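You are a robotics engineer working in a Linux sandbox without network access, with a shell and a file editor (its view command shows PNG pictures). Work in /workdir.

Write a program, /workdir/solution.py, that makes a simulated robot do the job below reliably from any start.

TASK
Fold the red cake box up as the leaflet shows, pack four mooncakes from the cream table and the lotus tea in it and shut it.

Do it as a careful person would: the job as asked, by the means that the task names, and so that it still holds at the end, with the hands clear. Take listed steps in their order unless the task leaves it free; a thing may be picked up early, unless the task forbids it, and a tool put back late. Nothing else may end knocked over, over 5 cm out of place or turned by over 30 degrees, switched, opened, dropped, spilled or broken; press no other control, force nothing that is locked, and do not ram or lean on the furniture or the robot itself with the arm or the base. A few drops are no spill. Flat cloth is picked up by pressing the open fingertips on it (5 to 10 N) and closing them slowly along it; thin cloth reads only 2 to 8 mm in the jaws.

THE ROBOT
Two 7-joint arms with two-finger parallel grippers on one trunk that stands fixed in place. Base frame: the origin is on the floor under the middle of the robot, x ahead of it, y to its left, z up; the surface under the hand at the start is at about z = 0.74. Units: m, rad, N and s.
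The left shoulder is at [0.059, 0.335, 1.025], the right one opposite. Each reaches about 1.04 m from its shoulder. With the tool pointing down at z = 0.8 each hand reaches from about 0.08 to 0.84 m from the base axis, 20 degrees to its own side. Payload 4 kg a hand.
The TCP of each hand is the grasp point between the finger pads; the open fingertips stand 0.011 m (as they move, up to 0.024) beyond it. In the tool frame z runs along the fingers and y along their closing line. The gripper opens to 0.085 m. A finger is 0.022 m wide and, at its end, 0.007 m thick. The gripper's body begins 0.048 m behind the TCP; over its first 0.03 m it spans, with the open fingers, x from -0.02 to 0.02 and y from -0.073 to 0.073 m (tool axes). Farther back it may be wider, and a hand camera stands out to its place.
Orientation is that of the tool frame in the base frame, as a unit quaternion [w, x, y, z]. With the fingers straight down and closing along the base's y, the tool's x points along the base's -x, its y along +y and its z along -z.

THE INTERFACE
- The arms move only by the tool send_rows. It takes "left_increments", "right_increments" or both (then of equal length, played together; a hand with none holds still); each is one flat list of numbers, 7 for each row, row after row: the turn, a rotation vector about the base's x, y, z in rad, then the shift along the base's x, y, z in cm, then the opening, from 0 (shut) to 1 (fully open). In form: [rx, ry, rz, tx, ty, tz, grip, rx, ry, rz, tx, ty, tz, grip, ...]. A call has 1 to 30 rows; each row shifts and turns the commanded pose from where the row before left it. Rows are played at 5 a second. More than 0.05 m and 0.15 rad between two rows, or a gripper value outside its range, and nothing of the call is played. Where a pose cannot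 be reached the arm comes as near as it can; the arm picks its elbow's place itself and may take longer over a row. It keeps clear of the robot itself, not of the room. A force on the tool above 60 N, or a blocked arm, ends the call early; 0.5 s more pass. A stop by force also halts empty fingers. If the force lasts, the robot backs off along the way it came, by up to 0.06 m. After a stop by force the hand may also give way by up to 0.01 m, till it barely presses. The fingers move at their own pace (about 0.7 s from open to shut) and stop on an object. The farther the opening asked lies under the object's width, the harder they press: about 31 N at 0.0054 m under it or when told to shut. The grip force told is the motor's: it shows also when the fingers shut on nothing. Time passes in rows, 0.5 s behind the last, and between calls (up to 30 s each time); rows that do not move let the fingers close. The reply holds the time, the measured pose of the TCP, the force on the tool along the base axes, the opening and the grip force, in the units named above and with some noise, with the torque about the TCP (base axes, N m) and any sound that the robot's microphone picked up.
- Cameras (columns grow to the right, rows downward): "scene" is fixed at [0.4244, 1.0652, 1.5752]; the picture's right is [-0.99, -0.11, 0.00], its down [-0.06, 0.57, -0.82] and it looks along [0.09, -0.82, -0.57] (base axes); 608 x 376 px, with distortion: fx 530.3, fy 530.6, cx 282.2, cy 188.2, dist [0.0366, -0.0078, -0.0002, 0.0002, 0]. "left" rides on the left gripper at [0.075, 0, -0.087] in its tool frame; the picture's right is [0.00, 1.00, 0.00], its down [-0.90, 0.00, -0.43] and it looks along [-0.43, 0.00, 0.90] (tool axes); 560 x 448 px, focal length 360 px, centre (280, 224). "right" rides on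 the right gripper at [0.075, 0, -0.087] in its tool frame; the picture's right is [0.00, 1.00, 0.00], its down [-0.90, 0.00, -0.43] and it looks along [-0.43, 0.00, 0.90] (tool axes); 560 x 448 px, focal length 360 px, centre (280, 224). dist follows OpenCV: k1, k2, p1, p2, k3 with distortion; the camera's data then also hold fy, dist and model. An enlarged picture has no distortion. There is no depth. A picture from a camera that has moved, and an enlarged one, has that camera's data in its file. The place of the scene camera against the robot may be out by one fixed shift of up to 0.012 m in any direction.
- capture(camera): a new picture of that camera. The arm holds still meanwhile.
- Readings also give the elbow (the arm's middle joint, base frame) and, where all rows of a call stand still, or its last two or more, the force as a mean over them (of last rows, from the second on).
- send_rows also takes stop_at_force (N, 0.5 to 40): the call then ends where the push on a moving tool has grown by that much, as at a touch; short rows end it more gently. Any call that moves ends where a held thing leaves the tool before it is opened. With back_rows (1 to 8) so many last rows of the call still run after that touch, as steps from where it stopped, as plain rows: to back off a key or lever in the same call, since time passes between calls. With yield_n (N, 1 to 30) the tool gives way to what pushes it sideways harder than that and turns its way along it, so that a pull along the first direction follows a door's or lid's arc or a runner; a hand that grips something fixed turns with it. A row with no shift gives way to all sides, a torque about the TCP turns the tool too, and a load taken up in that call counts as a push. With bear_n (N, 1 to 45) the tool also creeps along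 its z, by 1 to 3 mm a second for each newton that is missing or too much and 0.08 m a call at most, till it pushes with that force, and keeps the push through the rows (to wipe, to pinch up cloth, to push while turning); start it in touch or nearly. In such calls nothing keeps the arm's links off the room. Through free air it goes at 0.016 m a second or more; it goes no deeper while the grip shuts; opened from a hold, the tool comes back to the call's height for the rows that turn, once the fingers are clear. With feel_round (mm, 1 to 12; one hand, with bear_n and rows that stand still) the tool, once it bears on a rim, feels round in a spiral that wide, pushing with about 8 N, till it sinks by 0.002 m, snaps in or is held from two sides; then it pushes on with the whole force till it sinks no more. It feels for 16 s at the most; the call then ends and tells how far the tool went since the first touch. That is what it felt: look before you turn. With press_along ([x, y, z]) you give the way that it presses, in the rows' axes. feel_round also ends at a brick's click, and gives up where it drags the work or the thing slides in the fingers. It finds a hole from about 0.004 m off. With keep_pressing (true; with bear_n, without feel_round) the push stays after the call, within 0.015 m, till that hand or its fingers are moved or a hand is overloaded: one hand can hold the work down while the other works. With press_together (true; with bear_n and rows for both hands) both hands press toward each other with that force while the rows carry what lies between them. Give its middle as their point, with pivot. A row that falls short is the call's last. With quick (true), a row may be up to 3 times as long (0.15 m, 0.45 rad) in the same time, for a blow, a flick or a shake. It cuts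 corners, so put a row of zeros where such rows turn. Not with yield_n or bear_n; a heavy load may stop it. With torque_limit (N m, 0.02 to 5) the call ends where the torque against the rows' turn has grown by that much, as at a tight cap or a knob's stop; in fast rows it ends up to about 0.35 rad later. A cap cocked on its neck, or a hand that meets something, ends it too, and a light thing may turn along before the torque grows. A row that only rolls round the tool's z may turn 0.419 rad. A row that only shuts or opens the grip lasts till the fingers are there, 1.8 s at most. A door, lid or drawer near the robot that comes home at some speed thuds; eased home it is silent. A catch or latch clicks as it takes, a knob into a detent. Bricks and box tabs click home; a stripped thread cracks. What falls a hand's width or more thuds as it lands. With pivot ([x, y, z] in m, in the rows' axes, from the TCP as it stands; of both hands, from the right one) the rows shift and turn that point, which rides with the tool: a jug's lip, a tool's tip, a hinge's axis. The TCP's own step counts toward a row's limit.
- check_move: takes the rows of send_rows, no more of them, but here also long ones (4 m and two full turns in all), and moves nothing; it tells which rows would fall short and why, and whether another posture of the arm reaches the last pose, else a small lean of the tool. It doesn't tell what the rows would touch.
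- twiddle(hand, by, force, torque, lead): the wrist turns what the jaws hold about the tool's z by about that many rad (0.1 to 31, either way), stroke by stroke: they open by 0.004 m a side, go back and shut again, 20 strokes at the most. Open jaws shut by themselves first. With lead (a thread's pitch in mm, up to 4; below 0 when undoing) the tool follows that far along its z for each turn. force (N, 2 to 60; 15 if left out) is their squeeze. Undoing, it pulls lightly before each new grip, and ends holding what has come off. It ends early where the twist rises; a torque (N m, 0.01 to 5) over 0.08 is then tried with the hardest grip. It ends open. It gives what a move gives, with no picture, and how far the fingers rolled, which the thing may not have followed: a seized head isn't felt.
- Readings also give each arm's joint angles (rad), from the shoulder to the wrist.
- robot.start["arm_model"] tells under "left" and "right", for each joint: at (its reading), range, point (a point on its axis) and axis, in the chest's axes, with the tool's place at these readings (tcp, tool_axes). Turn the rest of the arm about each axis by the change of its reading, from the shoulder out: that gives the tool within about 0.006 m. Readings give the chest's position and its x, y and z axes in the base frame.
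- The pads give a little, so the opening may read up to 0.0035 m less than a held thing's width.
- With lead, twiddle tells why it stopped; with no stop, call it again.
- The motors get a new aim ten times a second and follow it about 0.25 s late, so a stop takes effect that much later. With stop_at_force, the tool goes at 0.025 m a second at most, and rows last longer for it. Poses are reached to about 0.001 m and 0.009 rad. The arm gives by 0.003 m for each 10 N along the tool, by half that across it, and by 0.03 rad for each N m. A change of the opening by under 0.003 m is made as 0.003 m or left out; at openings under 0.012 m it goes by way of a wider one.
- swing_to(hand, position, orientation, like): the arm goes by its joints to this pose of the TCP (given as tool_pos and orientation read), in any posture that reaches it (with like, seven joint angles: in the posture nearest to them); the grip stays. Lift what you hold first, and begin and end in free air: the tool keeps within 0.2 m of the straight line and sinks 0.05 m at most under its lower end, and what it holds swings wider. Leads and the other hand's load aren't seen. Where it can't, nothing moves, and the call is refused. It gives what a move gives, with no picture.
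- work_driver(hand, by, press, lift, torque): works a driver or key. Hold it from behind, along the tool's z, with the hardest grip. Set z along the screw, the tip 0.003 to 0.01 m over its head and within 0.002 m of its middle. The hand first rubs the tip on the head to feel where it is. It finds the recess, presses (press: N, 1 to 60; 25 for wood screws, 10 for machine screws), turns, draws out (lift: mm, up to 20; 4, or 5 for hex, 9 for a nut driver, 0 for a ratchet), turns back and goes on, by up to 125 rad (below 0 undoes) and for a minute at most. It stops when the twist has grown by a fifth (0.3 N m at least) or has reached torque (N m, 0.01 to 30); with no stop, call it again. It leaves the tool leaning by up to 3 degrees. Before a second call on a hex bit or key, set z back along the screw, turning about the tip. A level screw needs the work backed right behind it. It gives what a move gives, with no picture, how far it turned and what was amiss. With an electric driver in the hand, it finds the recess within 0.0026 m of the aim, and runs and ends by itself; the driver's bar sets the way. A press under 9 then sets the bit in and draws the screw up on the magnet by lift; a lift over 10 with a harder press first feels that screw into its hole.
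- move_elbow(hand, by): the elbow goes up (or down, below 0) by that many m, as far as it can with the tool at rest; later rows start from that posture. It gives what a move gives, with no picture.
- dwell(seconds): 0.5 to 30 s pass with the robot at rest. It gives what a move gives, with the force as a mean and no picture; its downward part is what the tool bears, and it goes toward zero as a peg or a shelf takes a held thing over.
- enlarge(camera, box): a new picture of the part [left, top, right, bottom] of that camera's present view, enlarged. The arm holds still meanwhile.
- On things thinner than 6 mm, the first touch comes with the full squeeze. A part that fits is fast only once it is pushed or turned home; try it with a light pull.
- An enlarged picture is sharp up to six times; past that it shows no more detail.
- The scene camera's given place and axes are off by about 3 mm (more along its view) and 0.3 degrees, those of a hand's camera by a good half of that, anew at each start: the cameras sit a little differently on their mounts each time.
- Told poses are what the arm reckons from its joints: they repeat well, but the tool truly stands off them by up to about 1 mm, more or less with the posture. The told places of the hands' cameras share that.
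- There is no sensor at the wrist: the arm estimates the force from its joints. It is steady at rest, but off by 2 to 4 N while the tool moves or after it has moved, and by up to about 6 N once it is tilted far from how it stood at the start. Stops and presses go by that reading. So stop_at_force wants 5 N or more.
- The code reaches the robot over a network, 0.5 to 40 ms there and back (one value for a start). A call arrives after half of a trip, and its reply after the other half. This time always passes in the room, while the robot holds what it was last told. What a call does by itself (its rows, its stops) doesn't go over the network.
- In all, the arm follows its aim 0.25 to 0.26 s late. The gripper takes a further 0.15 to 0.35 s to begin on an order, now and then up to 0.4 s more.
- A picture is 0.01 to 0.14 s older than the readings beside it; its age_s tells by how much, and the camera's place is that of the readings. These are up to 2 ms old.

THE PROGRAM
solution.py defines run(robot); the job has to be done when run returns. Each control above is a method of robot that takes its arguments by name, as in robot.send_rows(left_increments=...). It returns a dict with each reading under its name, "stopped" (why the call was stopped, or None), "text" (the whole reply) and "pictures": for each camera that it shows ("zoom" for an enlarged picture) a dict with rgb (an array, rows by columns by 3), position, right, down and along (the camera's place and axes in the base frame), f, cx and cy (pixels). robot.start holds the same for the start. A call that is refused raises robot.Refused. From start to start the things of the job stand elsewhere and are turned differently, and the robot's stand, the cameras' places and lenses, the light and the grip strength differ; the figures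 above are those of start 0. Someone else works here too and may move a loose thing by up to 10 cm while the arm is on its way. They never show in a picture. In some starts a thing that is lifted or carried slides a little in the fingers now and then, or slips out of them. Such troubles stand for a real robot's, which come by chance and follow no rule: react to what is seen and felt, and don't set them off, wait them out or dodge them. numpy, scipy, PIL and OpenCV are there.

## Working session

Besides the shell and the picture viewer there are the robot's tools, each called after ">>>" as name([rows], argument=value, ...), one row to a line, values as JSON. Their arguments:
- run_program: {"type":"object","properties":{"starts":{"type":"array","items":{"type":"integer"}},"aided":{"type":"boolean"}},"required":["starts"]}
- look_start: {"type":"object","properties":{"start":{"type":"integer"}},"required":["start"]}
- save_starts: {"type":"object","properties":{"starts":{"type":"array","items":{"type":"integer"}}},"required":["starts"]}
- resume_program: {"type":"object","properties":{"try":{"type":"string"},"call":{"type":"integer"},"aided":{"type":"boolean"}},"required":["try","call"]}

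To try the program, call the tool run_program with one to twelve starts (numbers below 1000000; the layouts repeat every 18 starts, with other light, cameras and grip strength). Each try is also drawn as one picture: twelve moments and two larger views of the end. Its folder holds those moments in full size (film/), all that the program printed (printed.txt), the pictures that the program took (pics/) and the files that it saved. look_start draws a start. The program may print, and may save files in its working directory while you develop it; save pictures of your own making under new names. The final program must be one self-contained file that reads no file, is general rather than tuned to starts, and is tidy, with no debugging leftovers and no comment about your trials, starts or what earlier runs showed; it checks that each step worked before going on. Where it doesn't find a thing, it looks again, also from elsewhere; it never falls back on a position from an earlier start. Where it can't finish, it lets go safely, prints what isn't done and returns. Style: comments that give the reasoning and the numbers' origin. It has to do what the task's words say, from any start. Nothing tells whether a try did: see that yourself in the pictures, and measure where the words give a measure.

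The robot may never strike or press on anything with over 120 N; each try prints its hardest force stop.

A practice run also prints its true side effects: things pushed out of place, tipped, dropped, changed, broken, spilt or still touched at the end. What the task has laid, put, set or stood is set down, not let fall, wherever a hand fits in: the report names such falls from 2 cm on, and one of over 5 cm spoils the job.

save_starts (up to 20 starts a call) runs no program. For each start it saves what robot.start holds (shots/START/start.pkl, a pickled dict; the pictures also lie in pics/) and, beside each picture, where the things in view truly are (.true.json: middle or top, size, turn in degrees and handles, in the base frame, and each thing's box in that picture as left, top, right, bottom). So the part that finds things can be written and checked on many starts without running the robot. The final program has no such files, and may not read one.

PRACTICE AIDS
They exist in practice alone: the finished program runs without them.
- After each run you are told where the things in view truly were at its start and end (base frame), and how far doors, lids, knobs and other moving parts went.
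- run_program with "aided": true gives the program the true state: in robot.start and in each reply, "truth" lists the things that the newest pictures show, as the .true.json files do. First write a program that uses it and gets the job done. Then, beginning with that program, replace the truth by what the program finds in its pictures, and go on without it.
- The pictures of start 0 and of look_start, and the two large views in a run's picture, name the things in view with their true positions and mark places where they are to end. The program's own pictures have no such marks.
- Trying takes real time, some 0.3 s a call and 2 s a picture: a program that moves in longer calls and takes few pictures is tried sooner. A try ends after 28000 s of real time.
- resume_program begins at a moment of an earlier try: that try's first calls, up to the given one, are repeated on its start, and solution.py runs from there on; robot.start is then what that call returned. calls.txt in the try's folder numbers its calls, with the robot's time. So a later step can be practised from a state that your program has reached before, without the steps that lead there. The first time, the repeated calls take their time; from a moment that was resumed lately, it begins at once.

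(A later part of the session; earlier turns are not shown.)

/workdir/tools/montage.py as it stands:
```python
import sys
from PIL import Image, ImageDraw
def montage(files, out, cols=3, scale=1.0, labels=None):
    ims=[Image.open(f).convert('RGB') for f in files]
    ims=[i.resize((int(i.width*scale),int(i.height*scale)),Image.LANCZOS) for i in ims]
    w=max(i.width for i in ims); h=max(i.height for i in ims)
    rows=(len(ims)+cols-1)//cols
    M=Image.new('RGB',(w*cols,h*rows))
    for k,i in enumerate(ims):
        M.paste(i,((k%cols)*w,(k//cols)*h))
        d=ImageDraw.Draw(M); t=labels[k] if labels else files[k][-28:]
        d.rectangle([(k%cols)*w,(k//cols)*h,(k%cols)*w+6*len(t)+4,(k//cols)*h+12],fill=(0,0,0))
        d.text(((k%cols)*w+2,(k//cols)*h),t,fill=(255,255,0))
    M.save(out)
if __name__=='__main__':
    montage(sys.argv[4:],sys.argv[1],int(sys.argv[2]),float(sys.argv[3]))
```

```bash
cd /workdir && cat src/60_fold*
```

```text
# ------------------------------------------------------------------------------------------------
# Folding. A crease springs back: held for some seconds at an angle, it keeps 0.68 of what lay over
# 16 degrees. So each panel is bent well past its place, and further if it then falls short.

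KEEPS = 0.68
HOLD = 5.0                    # s


def ray(angle):
    return vec(cos(angle), sin(angle))


def behind(angle):
    """In a crease's plane, the normal of the outer face of a panel that stands at this angle."""
    return vec(sin(angle), -cos(angle))


HINGE = vec(0, CARD / 2)


class Crease:
    """The upright plane across a crease on the table, in (u outward, z up), and a hand in it."""

    def __init__(self, arms, name, hand, yaw, through=(0, 0), lean=(0, 0)):
        self.arms, self.hand, self.yaw, self.lean = arms, hand, yaw, lean
        self.out, through = PANELS[name].out, vec(*through, 0)
        self.origin = through + self.out * ((PANELS[name].hinge - through) @ self.out)
        # The shut fingers' square corner that faces the crease. Where they lean along the crease,
        # one of the round tips stands a little lower than their middle.
        self.inner = vec(-FINGER * np.sign(tool(yaw)[:, 0] @ self.out), 0, 0)
        self.sag = ROUND * (1 - cos(np.hypot(*lean)) + sin(np.hypot(*lean)))

    def point(self, uz):
        return self.origin + self.out * uz[0] + UP * uz[1]

    def flat(self, vector):
        return vec(vector @ self.out, vector[2])

    def corner(self, uz):
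        """The pose with the inner corner of the upright, shut fingers there."""
        return pose(self.point(uz) + UP * self.sag, self.yaw, self.lean, by=self.inner)

    def corner_now(self):
        return self.flat(self.arms.tip(self.hand, self.inner) - self.origin) - (0, self.sag)

    def tips(self, uz, lean, gap):
        """With the jaws closing across the crease: the pose that has the point between the
        middles of the two round tips there, and leans outward by `lean`."""
        return pose(self.point(uz), self.yaw, self.out[:2] * lean, gap, by=(0, 0, -ROUND))

    def tips_now(self):
        half = self.arms.gap(self.hand) / 2 + ROUND
        return [self.flat(self.arms.tip(self.hand, (0, y, -ROUND)) - self.origin)
                for y in (-half, half)]

    def move(self, *path, **options):
        self.arms.move(self.hand, *path, **options)


def bite(job, crease, edge, newtons):
    """The finger stands on the table and presses its square corner on the card's cut edge. Returns
    how far the aim lies past the edge."""
    arms, hand = job.arms, crease.hand
    free = arms.force(hand)
    aim = vec(edge - 0.55 * newtons, -2)
    crease.move(crease.corner((edge + 7, -2)), crease.corner((edge + 6, -2)), crease.corner(aim),
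                step=5)
    for _ in range(5):
        push, load = crease.flat(arms.force(hand) - free)
        missing = newtons - (push - 0.4 * max(load, 0))
        if missing < 2:
            break
        aim -= min(0.7 * missing, 6), np.clip(0.4 * (3 - load), -2, 2)
        crease.move(crease.corner(aim), step=3)
    job.follow_pin()
    felt = crease.corner_now()
    print('   bite', aim, felt, vec(push, load), arms.tip(OTHER[hand]), arms.force(OTHER[hand]))
    if missing > 5 or abs(felt[0] - edge) > 9 or felt[1] > 6:
        raise Trouble("the finger did not find the card's edge")
    # The edge tells where the crease is better than the pictures did; the pad sinks in by 0.5.
    arms.frame = Frame(*arms.frame.to_base(crease.out * (felt[0] + 0.5 - edge))[:2],
                       arms.frame.heading)
    return edge - crease.flat(arms.now(hand)[:3] - crease.origin)[0] + FINGER


def beside_edge(crease, angle, length):
    """Where the finger waits to come down beside a panel's edge."""
    return crease.corner(length * ray(angle) + (8, 30))


def stand_up(job, crease, angle, length, newtons):
    """Takes a panel that stands at `angle` to upright. The finger ends 12 under its edge."""
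    def arc(past, angles):
        radii = length - np.interp(angles, (50, 90), (past, 12))
        return [crease.corner(HINGE + r * ray(a)) for r, a in zip(radii, angles)]

    past, edge = 12, length * ray(angle)
    job.arms.lower(crease.hand, crease.corner((edge[0] + 8, max(edge[1] - 12, 6))))
    if edge[1] < 8:
        # Card lies too flat for a finger to get under it, but its edge rises with the finger by
        # friction. It slips off the tip at some 20 degrees and stays a little raised; then a second
        # bite takes it well above the tip.
        past = bite(job, crease, edge[0], newtons)
        crease.move(*[crease.corner(length * ray(a) - (past, 0)) for a in range(3, 25, 3)], step=5)
        say(job, 'first', crease.hand)
        crease.move(crease.corner((length + 8, length * sin(20))), crease.corner((length + 8, 6)),
                    step=12)
    if edge[1] < 16:
        past, angle = bite(job, crease, edge[0], newtons), 0
    crease.move(*arc(past, np.append(np.arange(angle + 6, 90, 6), 95)), step=7)
    job.follow_pin()


def bend_over(job, crease, length, over):
    """Bends an upright panel on to the angle `over`, holds it there and lets it come back."""
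    radius = length - 12

    def against(angle):
        return crease.corner(HINGE + radius * ray(angle) + CARD / 2 * behind(angle))

    # The arm's give costs about 7 degrees; where the finger truly is tells the panel's angle.
    aim = over + 4
    crease.move(*map(against, np.linspace(100, aim, 8)), step=6)
    for _ in range(3):
        job.follow_pin()
        at = crease.corner_now() - HINGE
        angle = bearing(at) + np.degrees(np.arcsin(CARD / 2 / np.linalg.norm(at)))
        print('   over', over, 'aim %.0f is %.1f' % (aim, angle), at, job.arms.force(crease.hand), job.arms.frame.place)
        if abs(over - angle) > 25:
            raise Trouble("the panel did not give way")
        if angle > over - 1.5:
            break
        aim += over - angle + 1
        crease.move(against(aim), step=4)
    job.arms.wait(HOLD)
    rest = KEEPS * (over - 16) - 18
    crease.move(*map(against, np.linspace(over - 15, rest, 6)), moved(against(rest), z=45), step=15)


def on_flat(hand, x, y):
    """Where a hand pins flat card, leaning out of the other's way."""
    return fingertip((x, y, CARD), 270 * SIDE[hand], (0, 25 * SIDE[hand]))


ON_FRONT_WALL = fingertip((0, HALF_Y - WALL_TOP / 2, WALL + CARD), 180, (0, 8))
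FIRM = 36                     # N on the pin against a bite of 15; the robot stops at 60


def fold_panel(job, name, over):
    """A side wall, a wing or the flap. The working hand's camera faces the robot, so that it
    stays clear of the leaflet."""
    out, length, angle = PANELS[name].out, PANELS[name].length, job.angles[name]
    if name.endswith("side"):
        length += 1.5
        crease = Crease(job.arms, name, "left", 0, (0, 15), (0, 15))
        pin = on_flat("right", -50 * out[0], -12)
    elif name.endswith("wing"):
        crease = Crease(job.arms, name, "right", 0, (0, -242), (0, -15))
        pin = on_flat("left", -30 * out[0], -215)
    else:
        crease = Crease(job.arms, name, "right", -270)
        pin = on_flat("left", 0, -185)
    job.begin(crease.hand, beside_edge(crease, angle, length), pin, FIRM)
    stand_up(job, crease, angle, length, 15)
    bend_over(job, crease, length, over)


def fold_ear(job, name, over):
    """An ear stands upright on its side wall, so a finger sweeps it round from behind."""
    arms, (side, end, _) = job.arms, name.split()
    sx, sy = PANELS[side + " side"].out[0], PANELS[name].out[1]
    hand, pin = ("left", on_flat("right", 0, -55)) if end == "front" else ("right", ON_FRONT_WALL)
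    hinge = vec(sx * (HALF_X + 25 * cos(job.angles[side + " side"])), PANELS[name].hinge[1], 22)

    def against(angle):
        along = vec(-sx * sin(angle), sy * cos(angle), 0)
        back = vec(sx * cos(angle), sy * sin(angle), 0)
        thickness = np.abs(back) @ (13, FINGER, 0)
        return pose(hinge + 40 * along + (thickness + CARD / 2) * back, 270 * SIDE[hand])

    # Bending the side over may have splayed its ears by some 30 degrees.
    ready = moved(against(-50), z=40)
    if job.pinned:
        arms.travel({hand: ready})
    else:
        job.begin(hand, ready, pin, 22)
    arms.lower(hand, against(-50))
    arms.move(hand, *map(against, np.linspace(-35, over, 17)), step=11)
    say(job, 'ear')
    arms.wait(HOLD)
    arms.move(hand, *map(against, over - vec(15, 30, 45, 60, 75)), moved(against(over - 75), z=50),
              step=17)


def bend(job, names, fold, over, wanted, also):
    """Folds these panels by `fold`, looks, and tries again with those that fall short of the
    angle `wanted` by more than 5 degrees. `also` names what else may have moved."""
    over, todo = dict.fromkeys(names, over), names
    for _ in range(4):
        put_in_place(job)
        for name in todo:
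            if not job.attempt(fold, name, over[name]):
                break
        job.look({**dict.fromkeys(names, (-5, 125)), **also})
        todo = [name for name in names if job.angles[name] < wanted - 5]
        if not todo:
            return
        for name in todo:
            if job.angles[name] > wanted - 25:
                over[name] = min(over[name] + (wanted - job.angles[name]) / KEEPS, 172)
    raise Trouble(f"the {todo[0]} does not stay up")


def fold_sides(job):
    for side in ("near", "far"):
        ears = {f"{side} {end} ear": (-45, 10) for end in ("front", "back")}
        bend(job, [side + " side"], fold_panel, 143, 83, ears)


def fold_ears(job, end):
    bend(job, [f"{side} {end} ear" for side in ("near", "far")], fold_ear, 158, 90,
         {"near side": (60, 100), "far side": (60, 100)})


def crease_front(job):
    """Stands the front wall up against the ears, and creases the inner wall over its top."""
    crease = Crease(job.arms, "front wall", "left", 270)
    angle = job.angles["front wall"]
    job.begin("left", beside_edge(crease, angle, 100), on_flat("right", 0, -55), FIRM)
    # The strip is 100 long and jointed: it needs less lift than a side, and could buckle.
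    stand_up(job, crease, angle, 100, 12)
    say(job, 'up')

    def on_inner_wall(angle):
        """34 from its root, the aim 5 beyond its face; `angle` counts from upright."""
        root = HINGE + (-2, WALL) + WALL_TOP * ray(90 + angle)
        return crease.corner(root + 34 * ray(90 + angle) - 3.5 * behind(90 + angle))

    crease.move(*map(on_inner_wall, (15, 30, 45, 60, 75, 82)), step=6)
    say(job, 'bent')
    job.arms.wait(HOLD)
    off = on_inner_wall(50)
    crease.move(on_inner_wall(70), off, moved(off, y=25, z=8), moved(off, y=55, z=15),
                moved(off, y=85, z=15), moved(off, y=85, z=45), step=14)


PINCH = (45, 0)               # off the middle, so that the other hand finds room on the wall


def roll_front(job):
    """One open finger holds the front wall upright while the other takes the inner wall over and
    down. Then the jaws shut on both walls, which brings the tabs over their slots."""
    arms = job.arms
    crease = Crease(arms, "front wall", "left", 180, PINCH)

    def astride(wall, inner):
        """Both tips on the card, with the front wall at `wall` and the inner wall bent by `inner`."""
        clear = ROUND + CARD / 2
        root = HINGE + WALL * ray(wall) + WALL_TOP * ray(wall + min(inner - 12, 90))
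        upper = root + 37 * ray(wall + inner) + clear * behind(wall + inner)
        lower = HINGE + min(35, upper[1] - HINGE[1]) * ray(wall) + clear * behind(wall)
        lean, span = 180 - bearing(upper - lower) % 360, np.linalg.norm(upper - lower)
        if lean > 55:                              # any flatter, and the hand meets the table
            lean, span = 55, 55
        middle = upper + ray(-lean) * span / 2 - 3 * ray(90 - lean)
        return crease.tips(middle, lean, span - 2 * ROUND)

    first = astride(35, 40)
    job.begin("left", moved(first, y=25, z=75), on_flat("right", 0, -55), FIRM)
    crease.move(moved(first, y=12), step=25)
    crease.move(first, *[astride(*w) for w in ((50, 45), (70, 48), (84, 52), (85, 60), (86, 70),
                                               (87, 80), (88, 90))], step=5, degrees=4)
    say(job, 'roll1')
    job.follow_pin()
    crease.move(*[astride(90, inner) for inner in range(100, 151, 10)], step=5, degrees=4)
    say(job, 'roll2')
    lock_front(job)


def lock_front(job):
    """The left hand pinches both walls together, and the right presses on their top till the two
    tabs click home. Let go before that, the inner wall may spring out again."""
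    arms = job.arms
    crease = Crease(arms, "front wall", "left", 180, PINCH)

    def jaws(gap, u=-WALL_TOP / 2):
        return [crease.tips((u, 13.5), 0, gap)] * 3

    if not job.pinned:
        job.begin("left", moved(jaws(50, -16)[0], z=65), on_flat("right", 0, -55), FIRM)
        arms.lower("left", jaws(50, -16)[0])
    # The inner wall's edge drags over the floor. Pulling outward helps the jaws past that, and
    # they then read the two walls' 10 mm.
    for u in range(-8, 25, 4):
        job.follow_pin()
        crease.move(*jaws(0, u))
        say(job, 'push%d' % u)
        if arms.gap("left") < 11.5:
            break
    else:
        raise Trouble("the inner wall did not come up to the front wall")
    crease.move(*jaws(0))
    job.pinned = None
    # The right hand turns its narrow side to the left one, and does so well away from it.
    aside = pose((-70, -90, 110), 0, (0, -10))
    arms.move("right", arms.eased("right"), moved(arms.eased("right"), z=20),
              pose(aside[:3], -270, (0, -10)))
    arms.travel({"right": aside})
    top = fingertip((-70, arms.tip("left")[1], WALL + CARD + 1), 0, (-16, -5))
    arms.move("right", moved(top, y=-110, z=50), moved(top, z=30))
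    for newtons in (22, 33, 44):
        arms.press("right", top, newtons)
        say(job, 'seat%d' % newtons)
        if arms.clicks < 2:
            # The pinch's friction may be holding the inner wall up.
            crease.move(*jaws(13), *jaws(0))
            say(job, 'slack')
        if arms.clicks >= 2:
            break
    arms.go({"left": jaws(30) + [moved(jaws(30)[0], z=60)],
             "right": [arms.now("right")] * 3 + [arms.eased("right")]})
    arms.move("right", moved(top, z=40), moved(top, y=-110, z=50), aside)


def fold_front(job):
    """Creased, the wall springs back to about 50 degrees. It stays up only once it is rolled."""
    job.arms.clicks = 0
    for _ in range(6):
        put_in_place(job)
        wall = job.angles["front wall"]
        job.attempt(crease_front if wall < 30 else roll_front if wall < 80 else lock_front)
        job.angles.update({"wall top": 33, "inner wall": 35})
        job.look({"front wall": (-5, 95), "near side": (70, 95), "far side": (70, 95)})
        if job.angles["front wall"] < 30:
            job.angles.update({"wall top": 0, "inner wall": 0})
            job.look({"front wall": (-5, 27)})
        elif job.angles["front wall"] >= 80:
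            job.angles.update({"front wall": 90, "wall top": 90, "inner wall": 90})
            if job.arms.clicks >= 2:
                return
    raise Trouble("the inner wall's tabs did not click home")


def fold_lid_flaps(job):
    """The wings end just past upright, so that they drop inside the walls. The flap is left at 69:
    its spring against the front wall is all that holds the lid shut."""
    for name, over, wanted in (("near wing", 160, 94), ("far wing", 160, 94), ("flap", 116, 69)):
        bend(job, [name], fold_panel, over, wanted, {})


def swing_back_wall(job):
    """The right hand takes the near wing and swings lid and back wall up by it, as one plate."""
    arms, hinge = job.arms, PANELS["back wall"].hinge
    start = job.angles["back wall"]

    def on_wing(angle, gap=0, back=0):
        # The hand turns a little less than the back wall, as it would lie on the box otherwise.
        # The lid lags by as much, which is within what its crease springs back from.
        at = hinge + turn((1, 0, 0), -angle) @ (vec(-100, -184.5, 19) - hinge)
        return pose(at, -90, (0, -38 + 0.8 * angle), gap, by=(0, 0, back))

    job.begin("right", moved(on_wing(start, 32, 38), z=30), fingertip((60, 20, CARD), 90, (0, 20)),
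              27)
    arms.move("right", on_wing(start, 32, 38), on_wing(start, 32), *[on_wing(start)] * 4, step=15)
    say(job, 'grip')
    if not 1.5 < arms.gap("right") < 6:
        raise Trouble("the jaws missed the wing")
    arms.move("right", *map(on_wing, np.linspace(start, 88, 10)), step=10)
    say(job, 'top')
    arms.wait(HOLD)
    arms.move("right", *map(on_wing, (80, 70, 60, 52)), *[on_wing(52, 32)] * 3,
              on_wing(52, 32, 45), step=12)


def raise_back(job):
    """The back wall stays at some 36 degrees, high enough for fingers to get under the lid."""
    for _ in range(4):
        job.attempt(swing_back_wall)
        job.look({"back wall": (-5, 70)})
        if job.angles["back wall"] > 28:
            return
    raise Trouble("the back wall does not stay up")
```

```bash
cd /workdir && cat src/70_pack* src/80_shut*; cat dev/hook.py dev/full.py tools/build.py tools/log.sh
```

```text
# ------------------------------------------------------------------------------------------------
# Packing.

# The places keep 10 from each other and from where wings and flap come down. At the back the jaws
# close along Y and at the front along X, for there the open fingers find room. The back is filled
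# first, and from the near side, so that no cake is carried over another.
Slot = namedtuple("Slot", "kind at axis")
SLOTS = [Slot("cake", vec(-58, -30), 0), Slot("cake", vec(0, -5), 0),
         Slot("cake", vec(-54, 38), 90), Slot("cake", vec(54, 38), 90),
         Slot("tea", vec(59, -32), 0)]
# A cake sits in a stiff gold cup, 52 across and 5 high. Jaws that meet the cup take it for a rigid
# thing and close with 20 N, so the fingertips stay 5 above it, on the cake's own 48.
CAKE_WIDTH = 48.0
TIP_HEIGHT = 10.0
SQUASH = 2.2                  # asked under a thing's width: 3.5 N on a cake, which dents from 7
CARRY = 64                    # a carried thing's foot, 13 over the walls
LANE = 170                    # X at which a hand passes between the lid and the leaflet


def slot_of(job, item):
    """The index of the slot in which the thing lies well, or None."""
    for k, slot in enumerate(SLOTS):
        if (item.kind == slot.kind and item.size == POSTURES[item.kind][0]
                and np.linalg.norm(job.local(item.at) - slot.at) < 12):
            return k
    return None


def choose_grip(job, hand, item):
    """The yaw at which the open fingers best fit beside the thing, and its width between them."""
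    arms, at = job.arms, job.local(item.at)
    others = [job.local(o.at) for o in job.items if np.linalg.norm(o.at - item.at) > 35]
    walls = np.linspace(*FLOOR[[0, 1]], 30), np.linspace(*FLOOR[[1, 2]], 30)
    walls = np.vstack([*walls, -walls[0], -walls[1]])
    # With the camera away from the shoulder the hand can lean toward it without tilting the jaws.
    best = 180 * SIDE[hand] + bearing(item.at - SHOULDER[hand][:2]) - arms.frame.heading
    if item.kind == "tea":
        grips = [(best + wrap(item.heading - arms.frame.heading + 90 * k - best),
                  item.size[1 - k % 2]) for k in range(4)]
    else:
        grips = [(best + a, CAKE_WIDTH) for a in range(-90, 91, 15)]

    def merit(grip):
        yaw, width = grip
        fingers = np.array([at + (spin(yaw) @ (x, y * (width / 2 + 20), 0))[:2]
                            for x in (-FINGER, 0, FINGER) for y in (-1, 1)])
        room = min([np.linalg.norm(fingers[:, None] - walls, axis=2).min() - 8]
                   + [np.linalg.norm(fingers - other, axis=1).min() - 30 for other in others])
        return min(room, 8) - 0.05 * abs(yaw - best) - 100 * (abs(yaw + arms.frame.heading) > 280)
    return max(grips, key=merit)


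def by_pads(at, height, yaw, pitch, gap):
    """The pose with the pads over `at`, their lowest corners at this height, and the hand leaning
    by `pitch` away from its camera. They touch a thing about 8 behind the tips."""
    return pose((*at, height + 8 * cos(pitch) + FINGER * sin(pitch)), yaw, pitch * ray(yaw), gap,
                by=(0, 0, -8))


def plan_grip(job, hand, item, slot):
    """Place, yaw, pitch and width of the grip. The thing is set down with the pitch that it was
    taken with, so that it stands level, so that pitch has to reach both places."""
    yaw, width = choose_grip(job, hand, item)
    at = job.local(item.at)
    for pitch in np.arange(np.interp(at[0], (170, 230), (0, 12)), 26, 2):      # off the leaflet
        ends = [job.arms.to_base(by_pads(p, TIP_HEIGHT, a, pitch, width))
                for p, a in ((at, yaw), (slot.at, (180 + slot.axis) * SIDE[hand]))]
        if all(np.abs(within_reach(hand, p) - p).max() < 2 for p in ends):
            break
    return at, yaw, pitch, width


def close_in(job, hand, item, slot):
    """Brings the open jaws just over the thing, and returns it as seen from there. Someone may
    shift it while the hand comes, so it has to be seen twice in one place."""
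    arms, height = job.arms, 120
    for _ in range(8):
        at, yaw, pitch, width = plan_grip(job, hand, item, slot)
        over = by_pads(at, height, yaw, pitch, width + 26)
        now = arms.now(hand)
        if now[2] > 250:
            # The other hand makes room, for the arms could meet over the box.
            arms.travel({hand: moved(over, z=now[2] - over[2] - 50),
                         OTHER[hand]: moved(WATCH[OTHER[hand]], y=-130 * SIDE[hand])})
        elif np.linalg.norm(now[:2] - over[:2]) > 15:
            arms.move(hand, *[moved(p, z=max(CARRY - p[2], 0)) for p in (now, over)])
        arms.move(hand, over)
        job.items = [o for o in job.items if o is not item]
        seen = [o for o in job.note_items(job.view(hand)) if o.kind == item.kind
                and np.linalg.norm(o.at - item.at) < (130 if slot_of(job, o) is None else 35)]
        if not seen and height == 210:
            break
        if not seen:
            height = 210
            continue
        before, item = item, min(seen, key=lambda o: np.linalg.norm(o.at - item.at))
        print('   item %.0f' % height, item.kind, job.local(item.at), '%.0f' % item.heading, item.size, '%.2f' % item.match, 'yaw %.0f pitch %.0f' % (yaw, pitch), terr(job, item))
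        if height < CARRY and np.linalg.norm(item.at - before.at) < 6:
            return item
        height = job.floor_at(item.at) + item.size[2] + 8
    raise Trouble(f"the {item.kind} is not where it was seen")


def fetch(job, item, slot):
    arms = job.arms
    hand = "left" if job.local(item.at)[1] > 0 else "right"
    item = close_in(job, hand, item, slot)
    at, yaw, pitch, width = plan_grip(job, hand, item, slot)
    place_yaw = (180 + slot.axis) * SIDE[hand]
    low = by_pads(at, job.floor_at(item.at) + TIP_HEIGHT, yaw, pitch, width + 26)
    arms.move(hand, moved(low, z=item.size[2] - 2))
    arms.move(hand, low, stop_at_force=6)
    job.items = [o for o in job.items if o is not item]
    # The jaws can't make steps under 3, so they open again before a tighter try.
    for grip in width - SQUASH - np.arange(3):
        arms.move(hand, *[moved(low, gap=width + 7)] * 3, *[moved(low, gap=grip)] * 4)
        print('   grip %.1f %.1f %.1f' % (grip, arms.gap(hand), arms.squeeze(hand)))
        if arms.squeeze(hand) > 2.2:
            break
    else:
        raise Trouble(f"the jaws missed the {item.kind}")

    def aloft(at, yaw, pitch):
        return by_pads(at, CARRY + TIP_HEIGHT, yaw, pitch, grip)

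    def set_down(down):
        arms.move(hand, moved(down, z=10), moved(down, z=3), down, step=18, carrying=True)
        say(job, 'down', hand)
        down = moved(down, gap=width + 7)
        arms.move(hand, down, down, down, moved(down, z=70), step=25)

    way = [aloft(at, yaw, pitch)]
    if at[1] < -HALF_Y - 30:                       # round the raised lid
        way += [aloft((LANE, min(at[1], -340) if at[0] < LANE - 20 else at[1]), place_yaw, 0),
                aloft((LANE, -90), place_yaw, 0), aloft((LANE - 30, slot.at[1]), place_yaw, pitch)]
    elif at[1] > HALF_Y + 40:
        way += [aloft((slot.at[0], HALF_Y + 40), place_yaw, pitch)]
    try:
        arms.move(hand, *way, aloft(slot.at, place_yaw, pitch), step=25, carrying=True)
    except Trouble:
        say(job, 'broke', hand)
        if arms.holds(hand):                       # the way is barred, so the thing goes back
            last = np.argmin([np.linalg.norm(p[:2] - arms.now(hand)[:2]) for p in way])
            arms.move(hand, *way[last::-1], step=25, carrying=True)
            set_down(moved(low, gap=grip))
        raise
    say(job, 'carried', hand)
    set_down(by_pads(slot.at, CARD + TIP_HEIGHT, place_yaw, pitch, grip))


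def next_move(job):
    """The thing to fetch next and its slot. What lies askew in the box is put right first; then
    come the cakes, those from the right hand's side for the back, and last the tea."""
    loose = [item for item in job.items if slot_of(job, item) is None]
    for item in sorted(loose, key=lambda item: (not job.floor_at(item.at), item.kind == "tea",
                                                job.local(item.at)[1])):
        free = [slot for slot in SLOTS if slot.kind == item.kind
                and all(other is item or np.linalg.norm(job.local(other.at) - slot.at) > 52
                        for other in job.items)]
        if job.floor_at(item.at):
            free.sort(key=lambda slot: np.linalg.norm(job.local(item.at) - slot.at))
        if free:
            return item, free[0]
    return None


def search_table(job):
    """Forgets where things were seen outside the box, and looks the whole table over."""
    arms = job.arms
    job.items = [item for item in job.items if job.floor_at(item.at)]
    for x, y, lean in LOOKOUTS:
        arms.travel({hand: pose(arms.frame.from_base((x, y * SIDE[hand], TABLE + 370)),
                                -arms.frame.heading, (lean, 0)) for hand in HANDS})
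        for hand in HANDS:
            job.note_items(job.view(hand))
    job.look({})


def pack(job):
    searches = 0
    for _ in range(16):
        if len({slot_of(job, item) for item in job.items} - {None}) == len(SLOTS):
            return
        move = next_move(job)
        if move:
            job.attempt(fetch, *move)
            job.look({"back wall": (10, 70)})
        elif searches < 2:
            searches += 1
            search_table(job)
        else:
            break
        print('   items', *['%s%s%s%s' % (i.kind[0], job.local(i.at).round(), '' if i.size == POSTURES[i.kind][0] else i.size, terr(job, i)) for i in job.items])
    raise Trouble("not all of the cakes and the tea lie in the box")


# ------------------------------------------------------------------------------------------------
# Shutting. `wall` is the back wall's angle and `lid` the lid's against the table, so that the shut
# box has 90 and 180.

def lid_point(wall, lid, along, off):
    """In the back crease's plane: so far along the lid from its root, and so far off its middle."""
    return HINGE + WALL * ray(wall) + along * ray(lid) + off * behind(lid)


def tuck_lid(job):
    """The right hand's open fingers take back wall and lid over, one finger on each. The left hand
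    stops the box from sliding, and then guides the flap in behind the front wall."""
    arms = job.arms
    back = Crease(arms, "back wall", "right", -180)
    front = Crease(arms, "front wall", "left", 180)
    gap, clear = 70, ROUND + CARD / 2
    span = gap + 2 * ROUND

    def under(wall, lid, along):
        return back.tips(lid_point(wall, lid, along, clear) + ray(-69) * span / 2, 69, gap)

    def astride(wall, lid, push):
        lower = HINGE + 41 * ray(wall) + clear * behind(wall)
        root = lid_point(wall, lid, 0, clear - 2)
        ahead = (root - lower) @ ray(lid)
        upper = root + ray(lid) * (np.sqrt(ahead ** 2 + span ** 2 - np.sum((root - lower) ** 2))
                                   - ahead)
        return back.tips((upper + lower) / 2 - (push, 0), 180 - bearing(upper - lower) % 360, gap)

    def guide(u, z, lean):
        """The left jaws, 38 open, by their lower tip. That one is for the flap, the other for the
        lid: a right finger pressed end on curls, so it can't be trusted to bring the lid down."""
        return front.tips(vec(u, z) + ray(180 - lean) * (38 / 2 + ROUND), lean, 38)

    rest = min(job.angles["back wall"], 37) - 6
    first = under(rest, rest, 150)
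    arms.travel({"left": front.tips((45, 75), 65, 0), "right": moved(first, y=-70, z=110)})
    arms.go({"left": [front.tips((u, 43), 65, 0) for u in (20, 6)],
             "right": [moved(first, y=-60), first]})
    back.move(under(38, 50, 140), under(44, 70, 125), under(50, 92, 100), step=14)
    say(job, 'under')
    back.move(*[astride(*p) for p in ((47, 115, 0), (65, 116, 0), (80, 118, 3), (90, 120, 5),
                                      (90, 135, 5), (90, 150, 4), (90, 163, 3))], step=8, degrees=4)
    say(job, 'over')
    # The lid now stands between 157 and 165, its crease 92 to 113 high. The jaws pass over and
    # under that, and the lower one pushes the flap till it hangs straight down.
    front.move(front.tips((50, 50), 65, 0), guide(50, 80, 70), guide(28, 80, 70), step=15)
    say(job, 'left off'); peek(job)
    front.move(guide(2, 80, 70), guide(-12, 80, 70), step=6)
    say(job, 'flap'); peek(job)
    front.move(guide(-12, 77, 23), degrees=5)
    say(job, 'rolled'); peek(job)
    # The flap's edge passes the wall's top at 166. At 171 it is 15 inside, and the finger is down
    # on that top.
    arms.go({"left": [guide(-11, 66, 23)], "right": [astride(90, 168, 3)]}, step=3)
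    say(job, 'down'); peek(job)
    arms.go({"left": [guide(-9, 57, 23)], "right": [astride(90, 175, 3)]}, step=3)
    say(job, 'down2'); peek(job)
    front.move(guide(13, 60, 23), step=6)
    say(job, 'out'); peek(job)
    arms.go({"left": [guide(12, 24, 38)], "right": [astride(90, 182, 3)]}, step=5)
    say(job, 'shut'); peek(job)
    arms.wait(HOLD)
    front.move(guide(16, 65, 38), step=10)
    back.move(*[astride(90, lid, -3) for lid in (180, 176, 170)],
              moved(astride(90, 170, -3), y=-20, z=60), step=8)


def press_lid(job):
    """Once the flap is in, a fingertip on the lid's front edge brings it flush with the walls."""
    spot = pose((0, HALF_Y - 24, WALL + CARD), 180, (0, 35), by=(0, -ROUND, 0))
    job.arms.travel({"left": moved(spot, y=15, z=50)})
    job.arms.move("left", moved(spot, z=35), moved(spot, z=-2), step=6, stop_at_force=15)
    say(job, 'pressed'); peek(job)
    job.arms.wait(HOLD)
    job.arms.move("left", moved(spot, z=30), step=8)


def lid_angle(job):
    """How far the lid has come over. From above a last gap would not show, so the hands look at
    the box from both ends, low down."""
    job.angles["lid"] = 60
    job.look({"back wall": (20, 92), "lid": (0, 92)})
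    if job.angles["back wall"] + job.angles["lid"] > 120:
        job.arms.travel({hand: pose((0, 200 * SIDE[hand], 200), 270 * SIDE[hand],
                                    (0, 45 * SIDE[hand])) for hand in HANDS})
        fit, frame = CardFit([job.view(hand) for hand in HANDS]), job.arms.frame
        for _ in range(3):
            for name, low in (("lid", 30), ("back wall", 60)):
                job.angles[name] = fit.angle(frame, job.angles, name, low, 92)
            frame = fit.place(frame, job.angles, 4)
        report(job, ("lid", "back wall", "flap"), 'slant')
    return job.angles["back wall"] + job.angles["lid"]


def shut(job):
    angle = 0
    for _ in range(5):
        job.attempt(tuck_lid if angle < 171 else press_lid)
        angle = lid_angle(job)
        if angle > 177:                            # the pictures tell it to a degree or two
            return
        job.look({})
    raise Trouble("the lid does not stay shut")


# ------------------------------------------------------------------------------------------------

STEPS = [("laying the blank out", lay_out),
         ("side walls", fold_sides),
         ("front ears", lambda job: fold_ears(job, "front")),
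         ("front wall", fold_front),
         ("back ears", lambda job: fold_ears(job, "back")),
         ("wings and flap", fold_lid_flaps),
         ("back wall", raise_back),
         ("packing", pack),
         ("shutting", shut)]


def run(robot):
    job = Job(robot)
    for k, (_, step) in enumerate(STEPS):
        try:
            step(job)
        except Trouble as trouble:
            print(f"Giving up, as {trouble}. Not done: {', '.join(name for name, _ in STEPS[k:])}.")
            break
    else:
        print("The box is folded, packed and shut.")
    job.attempt(Job.stand_back)


import builtins, time
_log=open('log.txt','w'); _jl=open('joints.txt','w')
def print(*a): builtins.print(*a,file=_log,flush=True)
np.set_printoptions(precision=1,suppress=True,linewidth=200)
class Proxy:
    def __init__(s,robot,n=0): s._r=robot; s.n=n; s.T={}; s.start=robot.start; s.Refused=robot.Refused; s.pics=0; s.clock=0; s.things=[]; s.tclock=-1
    def __getattr__(s,name):
        f=getattr(s._r,name)
        def g(**k):
            r=f(**k); s.n+=1; s.clock=r.get('clock',s.clock)
            if name=='capture':
                s.pics+=1; builtins.print(repr((s.pics,k['camera'],[t for t in r.get('truth',[]) if t['name'] in('mooncake','lotus tea','red cake box')])),file=open('truth.txt','a'))
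                for t in r.get('truth',[]):
                    if t['name'].startswith('red cake box'): s.T[t['name'].replace('red cake box ','').replace('left','far').replace('right','near').replace('lid wing','wing').replace('lid flap','flap')]=t
                new=[t for t in r.get('truth',[]) if t['name'] in('mooncake','lotus tea')]
                s.things=new+[t for t in s.things if s.clock-s.tclock<1 and all(np.linalg.norm(np.subtract(t['centre'],u['centre']))>.01 for u in new)]; s.tclock=s.clock
            if 'left_joint angles' in r: builtins.print(s.n,name[:4],*[np.round(np.degrees(r[h+'_joint angles'])).astype(int) for h in HANDS],file=_jl,flush=True)
            x=[l for l in r['text'].split('\n') if l.strip() and not l.startswith(('left_','right_','chest','clock')) and 'joints allow' not in l and 'stops so far' not in l]
            if name!='capture' and (x or r['stopped']): print('   !! #%d t=%.1f'%(s.n,s.clock),str(x or r['stopped'])[:230])
            return r
        return g
def short(n): return ''.join(w[0] for w in n.split())
def report(job,names=(),tag='look'):
    R=job.robot; b=R.T.get('red cake box'); s='%s #%d t=%.0f p%d %s'%(tag,R.n,R.clock,R.pics,job.arms.frame.place)
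    if b: s+=' err%s'%(job.arms.frame.place-vec(b['centre'][0]*1000,b['centre'][1]*1000,wrap(b['yaw']-180)))
    for n in PANELS:
        t=R.T.get(n,{}).get('now')
        if n in names: s+=' %s=%.0f/%s'%(short(n),job.angles[n],'%.0f'%t if t is not None else '?')
        elif t is not None and abs(t-job.angles[n])>4: s+=' (%s %.0f)'%(short(n),t)
    print(s)
    if b: builtins.print(repr(dict(n=R.n,pics=R.pics,place=job.arms.frame.place.tolist(),angles=dict(job.angles),box=[b['centre'],b['yaw']],true={n:t.get('now') for n,t in R.T.items()},names=list(names),white={h:np.array(job.white[h]).tolist() for h in HANDS})),file=open('looks.txt','a'))
_look=Job.look
def look(job,unknown,*a,**k):
    job.robot.T={}; r=_look(job,unknown,*a,**k); report(job,unknown); return r
Job.look=look
def say(job,t='',hs=HANDS):
    a=job.arms
    print('  %-7s #%d'%(t,job.robot.n),*['%s %s F%s g%.1f/%.0f'%(h[0],a.tip(h),a.force(h),a.gap(h),a.squeeze(h)) for h in ([hs] if isinstance(hs,str) else hs)])
def peek(job,t=''):
    R=job.robot; R.T={}
    for c in PEEK: R.capture(camera=c)
    b=R.T.get('red cake box'); print('   peek #%d'%R.n,b and job.arms.frame.from_base(np.array(b['centre'])*1000)[:2],b and (round(wrap(b['yaw']-180-job.arms.frame.heading)),b['tilt']),*['%s=%.0f'%(short(n),R.T[n]['now']) for n in PANELS if 'now' in R.T.get(n,{})])
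PEEK=['scene']
def dump(job,name):
    st=dict(n=job.robot.n,place=job.arms.frame.place.tolist(),aim={h:job.arms.aim[h].tolist() for h in HANDS},white={h:np.array(job.white[h]).tolist() for h in HANDS},angles={k:float(v) for k,v in job.angles.items()},edge=float(job.edge),cam=job.camera_error.tolist(),items=[(i.kind,i.at.tolist(),float(i.heading),i.size,float(i.match),bool(i.whole)) for i in job.items])
    builtins.print(name,repr(st),file=open('states.txt','a')); print('== %s #%d t=%.0f real %.0f'%(name,job.robot.n,job.robot.clock,time.time()-T0))
def restore(robot,st):
    job=Job(Proxy(robot,st['n'])); job.arms.frame=Frame(*st['place']); job.arms.aim={h:np.array(v) for h,v in st['aim'].items()}
    job.white={h:np.array(v) for h,v in st['white'].items()}; job.angles=st['angles']; job.edge=st['edge']; job.camera_error=np.array(st.get('cam',np.zeros((2,2)))); job.patience=15
    job.items=[Item(k,np.array(a),h,s,m,True) for k,a,h,s,m,*_ in st['items']]; return job
T0=time.time()
def terr(job,item):
    T=[t for t in job.robot.things if (t['name']=='mooncake')==(item.kind=='cake')]
    if not T: return ''
    t=min(T,key=lambda t:np.linalg.norm(np.array(t['centre'][:2])*1000-item.at))
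    return 'err%s'%(item.at-np.array(t['centre'][:2])*1000)+(' %.0f'%((item.heading-t['yaw']+90)%180-90) if item.kind=='tea' else '')+(' tilt%d'%t['tilt'] if t['tilt'] else '')
def el(job):
    s=job.arms.state; print(*['%s elbow %s q %s'%(h,np.array(s[h+'_elbow'])*1000,np.round(np.array(s[h+'_joint angles'])*57.3)) for h in HANDS])
NAMES='laid sides ears front bears flaps back packed shut'.split()
def run(robot):
    job=restore(robot,STATE) if STATE else Job(Proxy(robot))
    first=NAMES.index(FROM)+1 if STATE else 0
    for name,(what,step) in list(zip(NAMES,STEPS))[first:]:
        try: step(job); dump(job,name)
        except Trouble as e:
            print('GIVE UP',what,e); builtins.print('GIVE UP',what,e); say(job); peek(job); el(job); break
        if name==STOP: break
    else: builtins.print('DONE')
    job.attempt(Job.stand_back)
"""build.py main.py [run state] -> solution.py with dev hook"""
import sys,glob,os
s=''.join(open(f).read() for f in sorted(glob.glob('/workdir/src/*.py')))
if len(sys.argv)>1:
    s+=open('/workdir/dev/hook.py').read(); st=None
    if len(sys.argv)>2:
        st=[l.split(' ',1)[1] for l in open(f'/workdir/runs/{sys.argv[2]}/states.txt') if l.split()[0]==sys.argv[3]][-1]
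        print('resume at call',eval(st)['n'])
    s+=f'STATE={st}\nFROM={(sys.argv[3] if st else None)!r}\nSTOP={os.environ.get("STOP")!r}\n'+open(sys.argv[1]).read()
open('/workdir/solution.py','w').write(s); compile(s,'s','exec')
#!/bin/bash
# usage: log.sh [width] [grep -v pattern] [grep pattern]   (all starts of the newest try)
n=$(ls /workdir/runs | tail -1 | cut -d_ -f1); date +%T
for d in /workdir/runs/${n}_*; do echo "#### $(basename $d)"; grep -Ev "${2:-zzzz}" $d/log.txt | grep -E "${3:-.}" | cut -c1-${1:-170}; tail -3 $d/printed.txt 2>/dev/null | cut -c1-250; done
```

```bash
cd /workdir && grep -v "over\|bite\|first" runs/070_start10/log.txt | tail -60 | cut -c1-220; python3 tools/montage.py view/m.png 2 1 runs/070_start10/pics/360_right.png runs/070_start10/pics/362_right.png
```

```text
   item 120 cake [  72.3 -362. ] -9 (52, 27, 52) 0.58 yaw -172 pitch 0 err[4.1 2.3]
   item 60 cake [  73.  -360.3] 0 (52, 27, 52) 0.54 yaw -171 pitch 0 err[4.8 4.1]
   grip 45.8 46.0 0.0
   grip 44.8 45.2 0.1
   grip 43.8 44.0 0.0
Trouble in fetch: the jaws missed the cake
look #456 t=757 p94 [561.1 131.6   1.7] err[-1.9 -1.4  0.7] (wt 82) (iw 97) bw=38/? (ns 89) (nw 89)
   items c[-132.  259.]err[-271.   70.] t[ 280. -376.]err[ 2.4 -0.8] -2 c[-61. -31.]err[0.2 0.2] c[137. 183.]err[-0.4  1.2] c[  65. -373.]err[-3.4 -9.2]
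   item 120 cake [  72.  -361.3] -11 (52, 27, 52) 0.59 yaw -172 pitch 0 err[3.5 2.5]
   item 60 cake [  73.5 -360.1] -1 (52, 27, 52) 0.55 yaw -171 pitch 0 err[5.  3.8]
   grip 45.8 46.0 0.1
   grip 44.8 44.8 0.0
   grip 43.8 44.0 0.0
Trouble in fetch: the jaws missed the cake
look #470 t=775 p98 [561.1 132.3   1.6] err[-1.9 -0.7  0.6] (wt 82) (iw 97) bw=38/? (ns 89) (nw 89)
   items c[-132.  258.]err[-271.   70.] t[ 280. -376.]err[ 2.4 -0.8] -2 c[-60. -31.]err[0.6 0.7] c[137. 182.]err[-0.3  0.9] c[  65. -373.]err[-3.3 -9.1]
   item 120 cake [  72.8 -361.5] -11 (52, 27, 52) 0.59 yaw -172 pitch 0 err[3.9 2.9]
   item 60 cake [  73.9 -360.4] -1 (52, 27, 52) 0.55 yaw -171 pitch 0 err[4.9 4.1]
   grip 45.8 46.0 0.1
   grip 44.8 44.8 0.1
   grip 43.8 44.0 0.0
Trouble in fetch: the jaws missed the cake
look #484 t=794 p102 [561.6 132.3   1.6] err[-1.4 -0.7  0.6] (wt 82) (iw 97) bw=38/? (ns 89) (nw 89)
   items c[-133.  258.]err[-271.   70.] t[ 280. -376.]err[ 2.4 -0.8] -2 c[-61. -30.]err[0.2 1.3] c[136. 182.]err[-0.3  1.3] c[  65. -374.]err[-2.8 -9.4]
   item 120 cake [  71.8 -362.8] -7 (52, 27, 52) 0.58 yaw -172 pitch 0 err[3.4 1.7]
   item 60 cake [  72.9 -360.7] -1 (52, 27, 52) 0.56 yaw -171 pitch 0 err[4.4 3.8]
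   grip 45.8 45.6 0.0
   grip 44.8 44.4 0.0
   grip 43.8 43.6 0.0
Trouble in fetch: the jaws missed the cake
look #498 t=812 p106 [561.3 131.6   1.6] err[-1.7 -1.4  0.6] (wt 82) (iw 97) bw=38/? (ns 89) (nw 89)
   items c[-132.  259.]err[-271.   70.] t[ 280. -375.]err[ 2.4 -0.8] -2 c[-60. -30.]err[0.9 1.3] c[137. 183.]err[-0.2  1.4] c[  65. -372.]err[-3.3 -9. ]
   item 120 cake [  72.3 -361.1] -10 (52, 27, 52) 0.59 yaw -172 pitch 0 err[3.5 2.6]
   item 60 cake [  74.2 -359.9] -1 (52, 27, 52) 0.55 yaw -171 pitch 0 err[5.5 3.9]
   grip 45.8 45.6 0.0
   grip 44.8 44.8 0.0
   grip 43.8 44.0 0.0
Trouble in fetch: the jaws missed the cake
look #512 t=829 p110 [560.8 132.1   1.6] err[-2.2 -0.9  0.6] (wt 82) (iw 97) bw=38/? (ns 89) (nw 89)
   items c[-132.  259.]err[-271.   70.] t[ 280. -376.]err[ 2.4 -0.8] -2 c[-60. -30.]err[1.1 1.2] c[137. 182.]err[-0.5  0.9] c[  65. -373.]err[-3.4 -9.3]
   item 120 cake [  75.1 -362.2] -12 (52, 27, 52) 0.58 yaw -172 pitch 0 err[6.  2.1]
   item 60 cake [  74.  -360.4] -1 (52, 27, 52) 0.56 yaw -171 pitch 0 err[4.7 3.9]
   grip 45.8 46.4 0.0
   grip 44.8 45.2 0.0
   grip 43.8 44.4 0.0
Trouble in fetch: the jaws missed the cake
look #526 t=846 p114 [560.6 132.1   1.9] err[-2.4 -0.9  0.9] (wt 82) (iw 97) bw=38/? (ns 89) (nw 89)
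   items c[-130.  259.]err[-271.   70.] t[ 278. -377.]err[ 2.4 -0.8] -2 c[-60. -29.]err[0.3 1.6] c[138. 181.]err[-0.8  1. ] c[  64. -374.]err[-2.6 -9.4]
   item 120 cake [  71.8 -362.9] -6 (52, 27, 52) 0.57 yaw -173 pitch 0 err[4.4 1.8]
   item 60 cake [  72.8 -360.9] -1 (52, 27, 52) 0.55 yaw -172 pitch 0 err[5.4 3.8]
   grip 45.8 46.4 0.1
   grip 44.8 44.4 0.2
   grip 43.8 43.6 0.1
Trouble in fetch: the jaws missed the cake
look #540 t=864 p118 [560.8 132.1   1.8] err[-2.2 -0.9  0.8] (wt 82) (iw 97) bw=38/? (ns 89) (nw 89)
   items c[-131.  259.]err[-271.   70.] t[ 279. -377.]err[ 2.4 -0.8] -2 c[-61. -31.]err[0.  0.5] c[138. 182.]err[-0.2  1. ] c[  64. -373.]err[-3.7 -8.5]
GIVE UP packing not all of the cakes and the tea lie in the box
          #540 l [ -1.2  94.3 295.8] F[ 1.3 -0.7  0.8] g0.0/31 r [  -0.  -254.4  297.1] F[-0.6 -0.2 -0.7] g0.0/32
   peek #541 [2.2 0.9] (-1, 0) fw=89 wt=82 iw=97 l=-2 f=65 fs=89 fw=93 ns=89 nw=89
left elbow [ 244.9  184.  1373. ] q [ 40.  33.  54.  69. -26.  90. -83.] right elbow [ 259.1  -97.  1313.9] q [ 51.  46.  74.  59. -45. 101. -83.]
```

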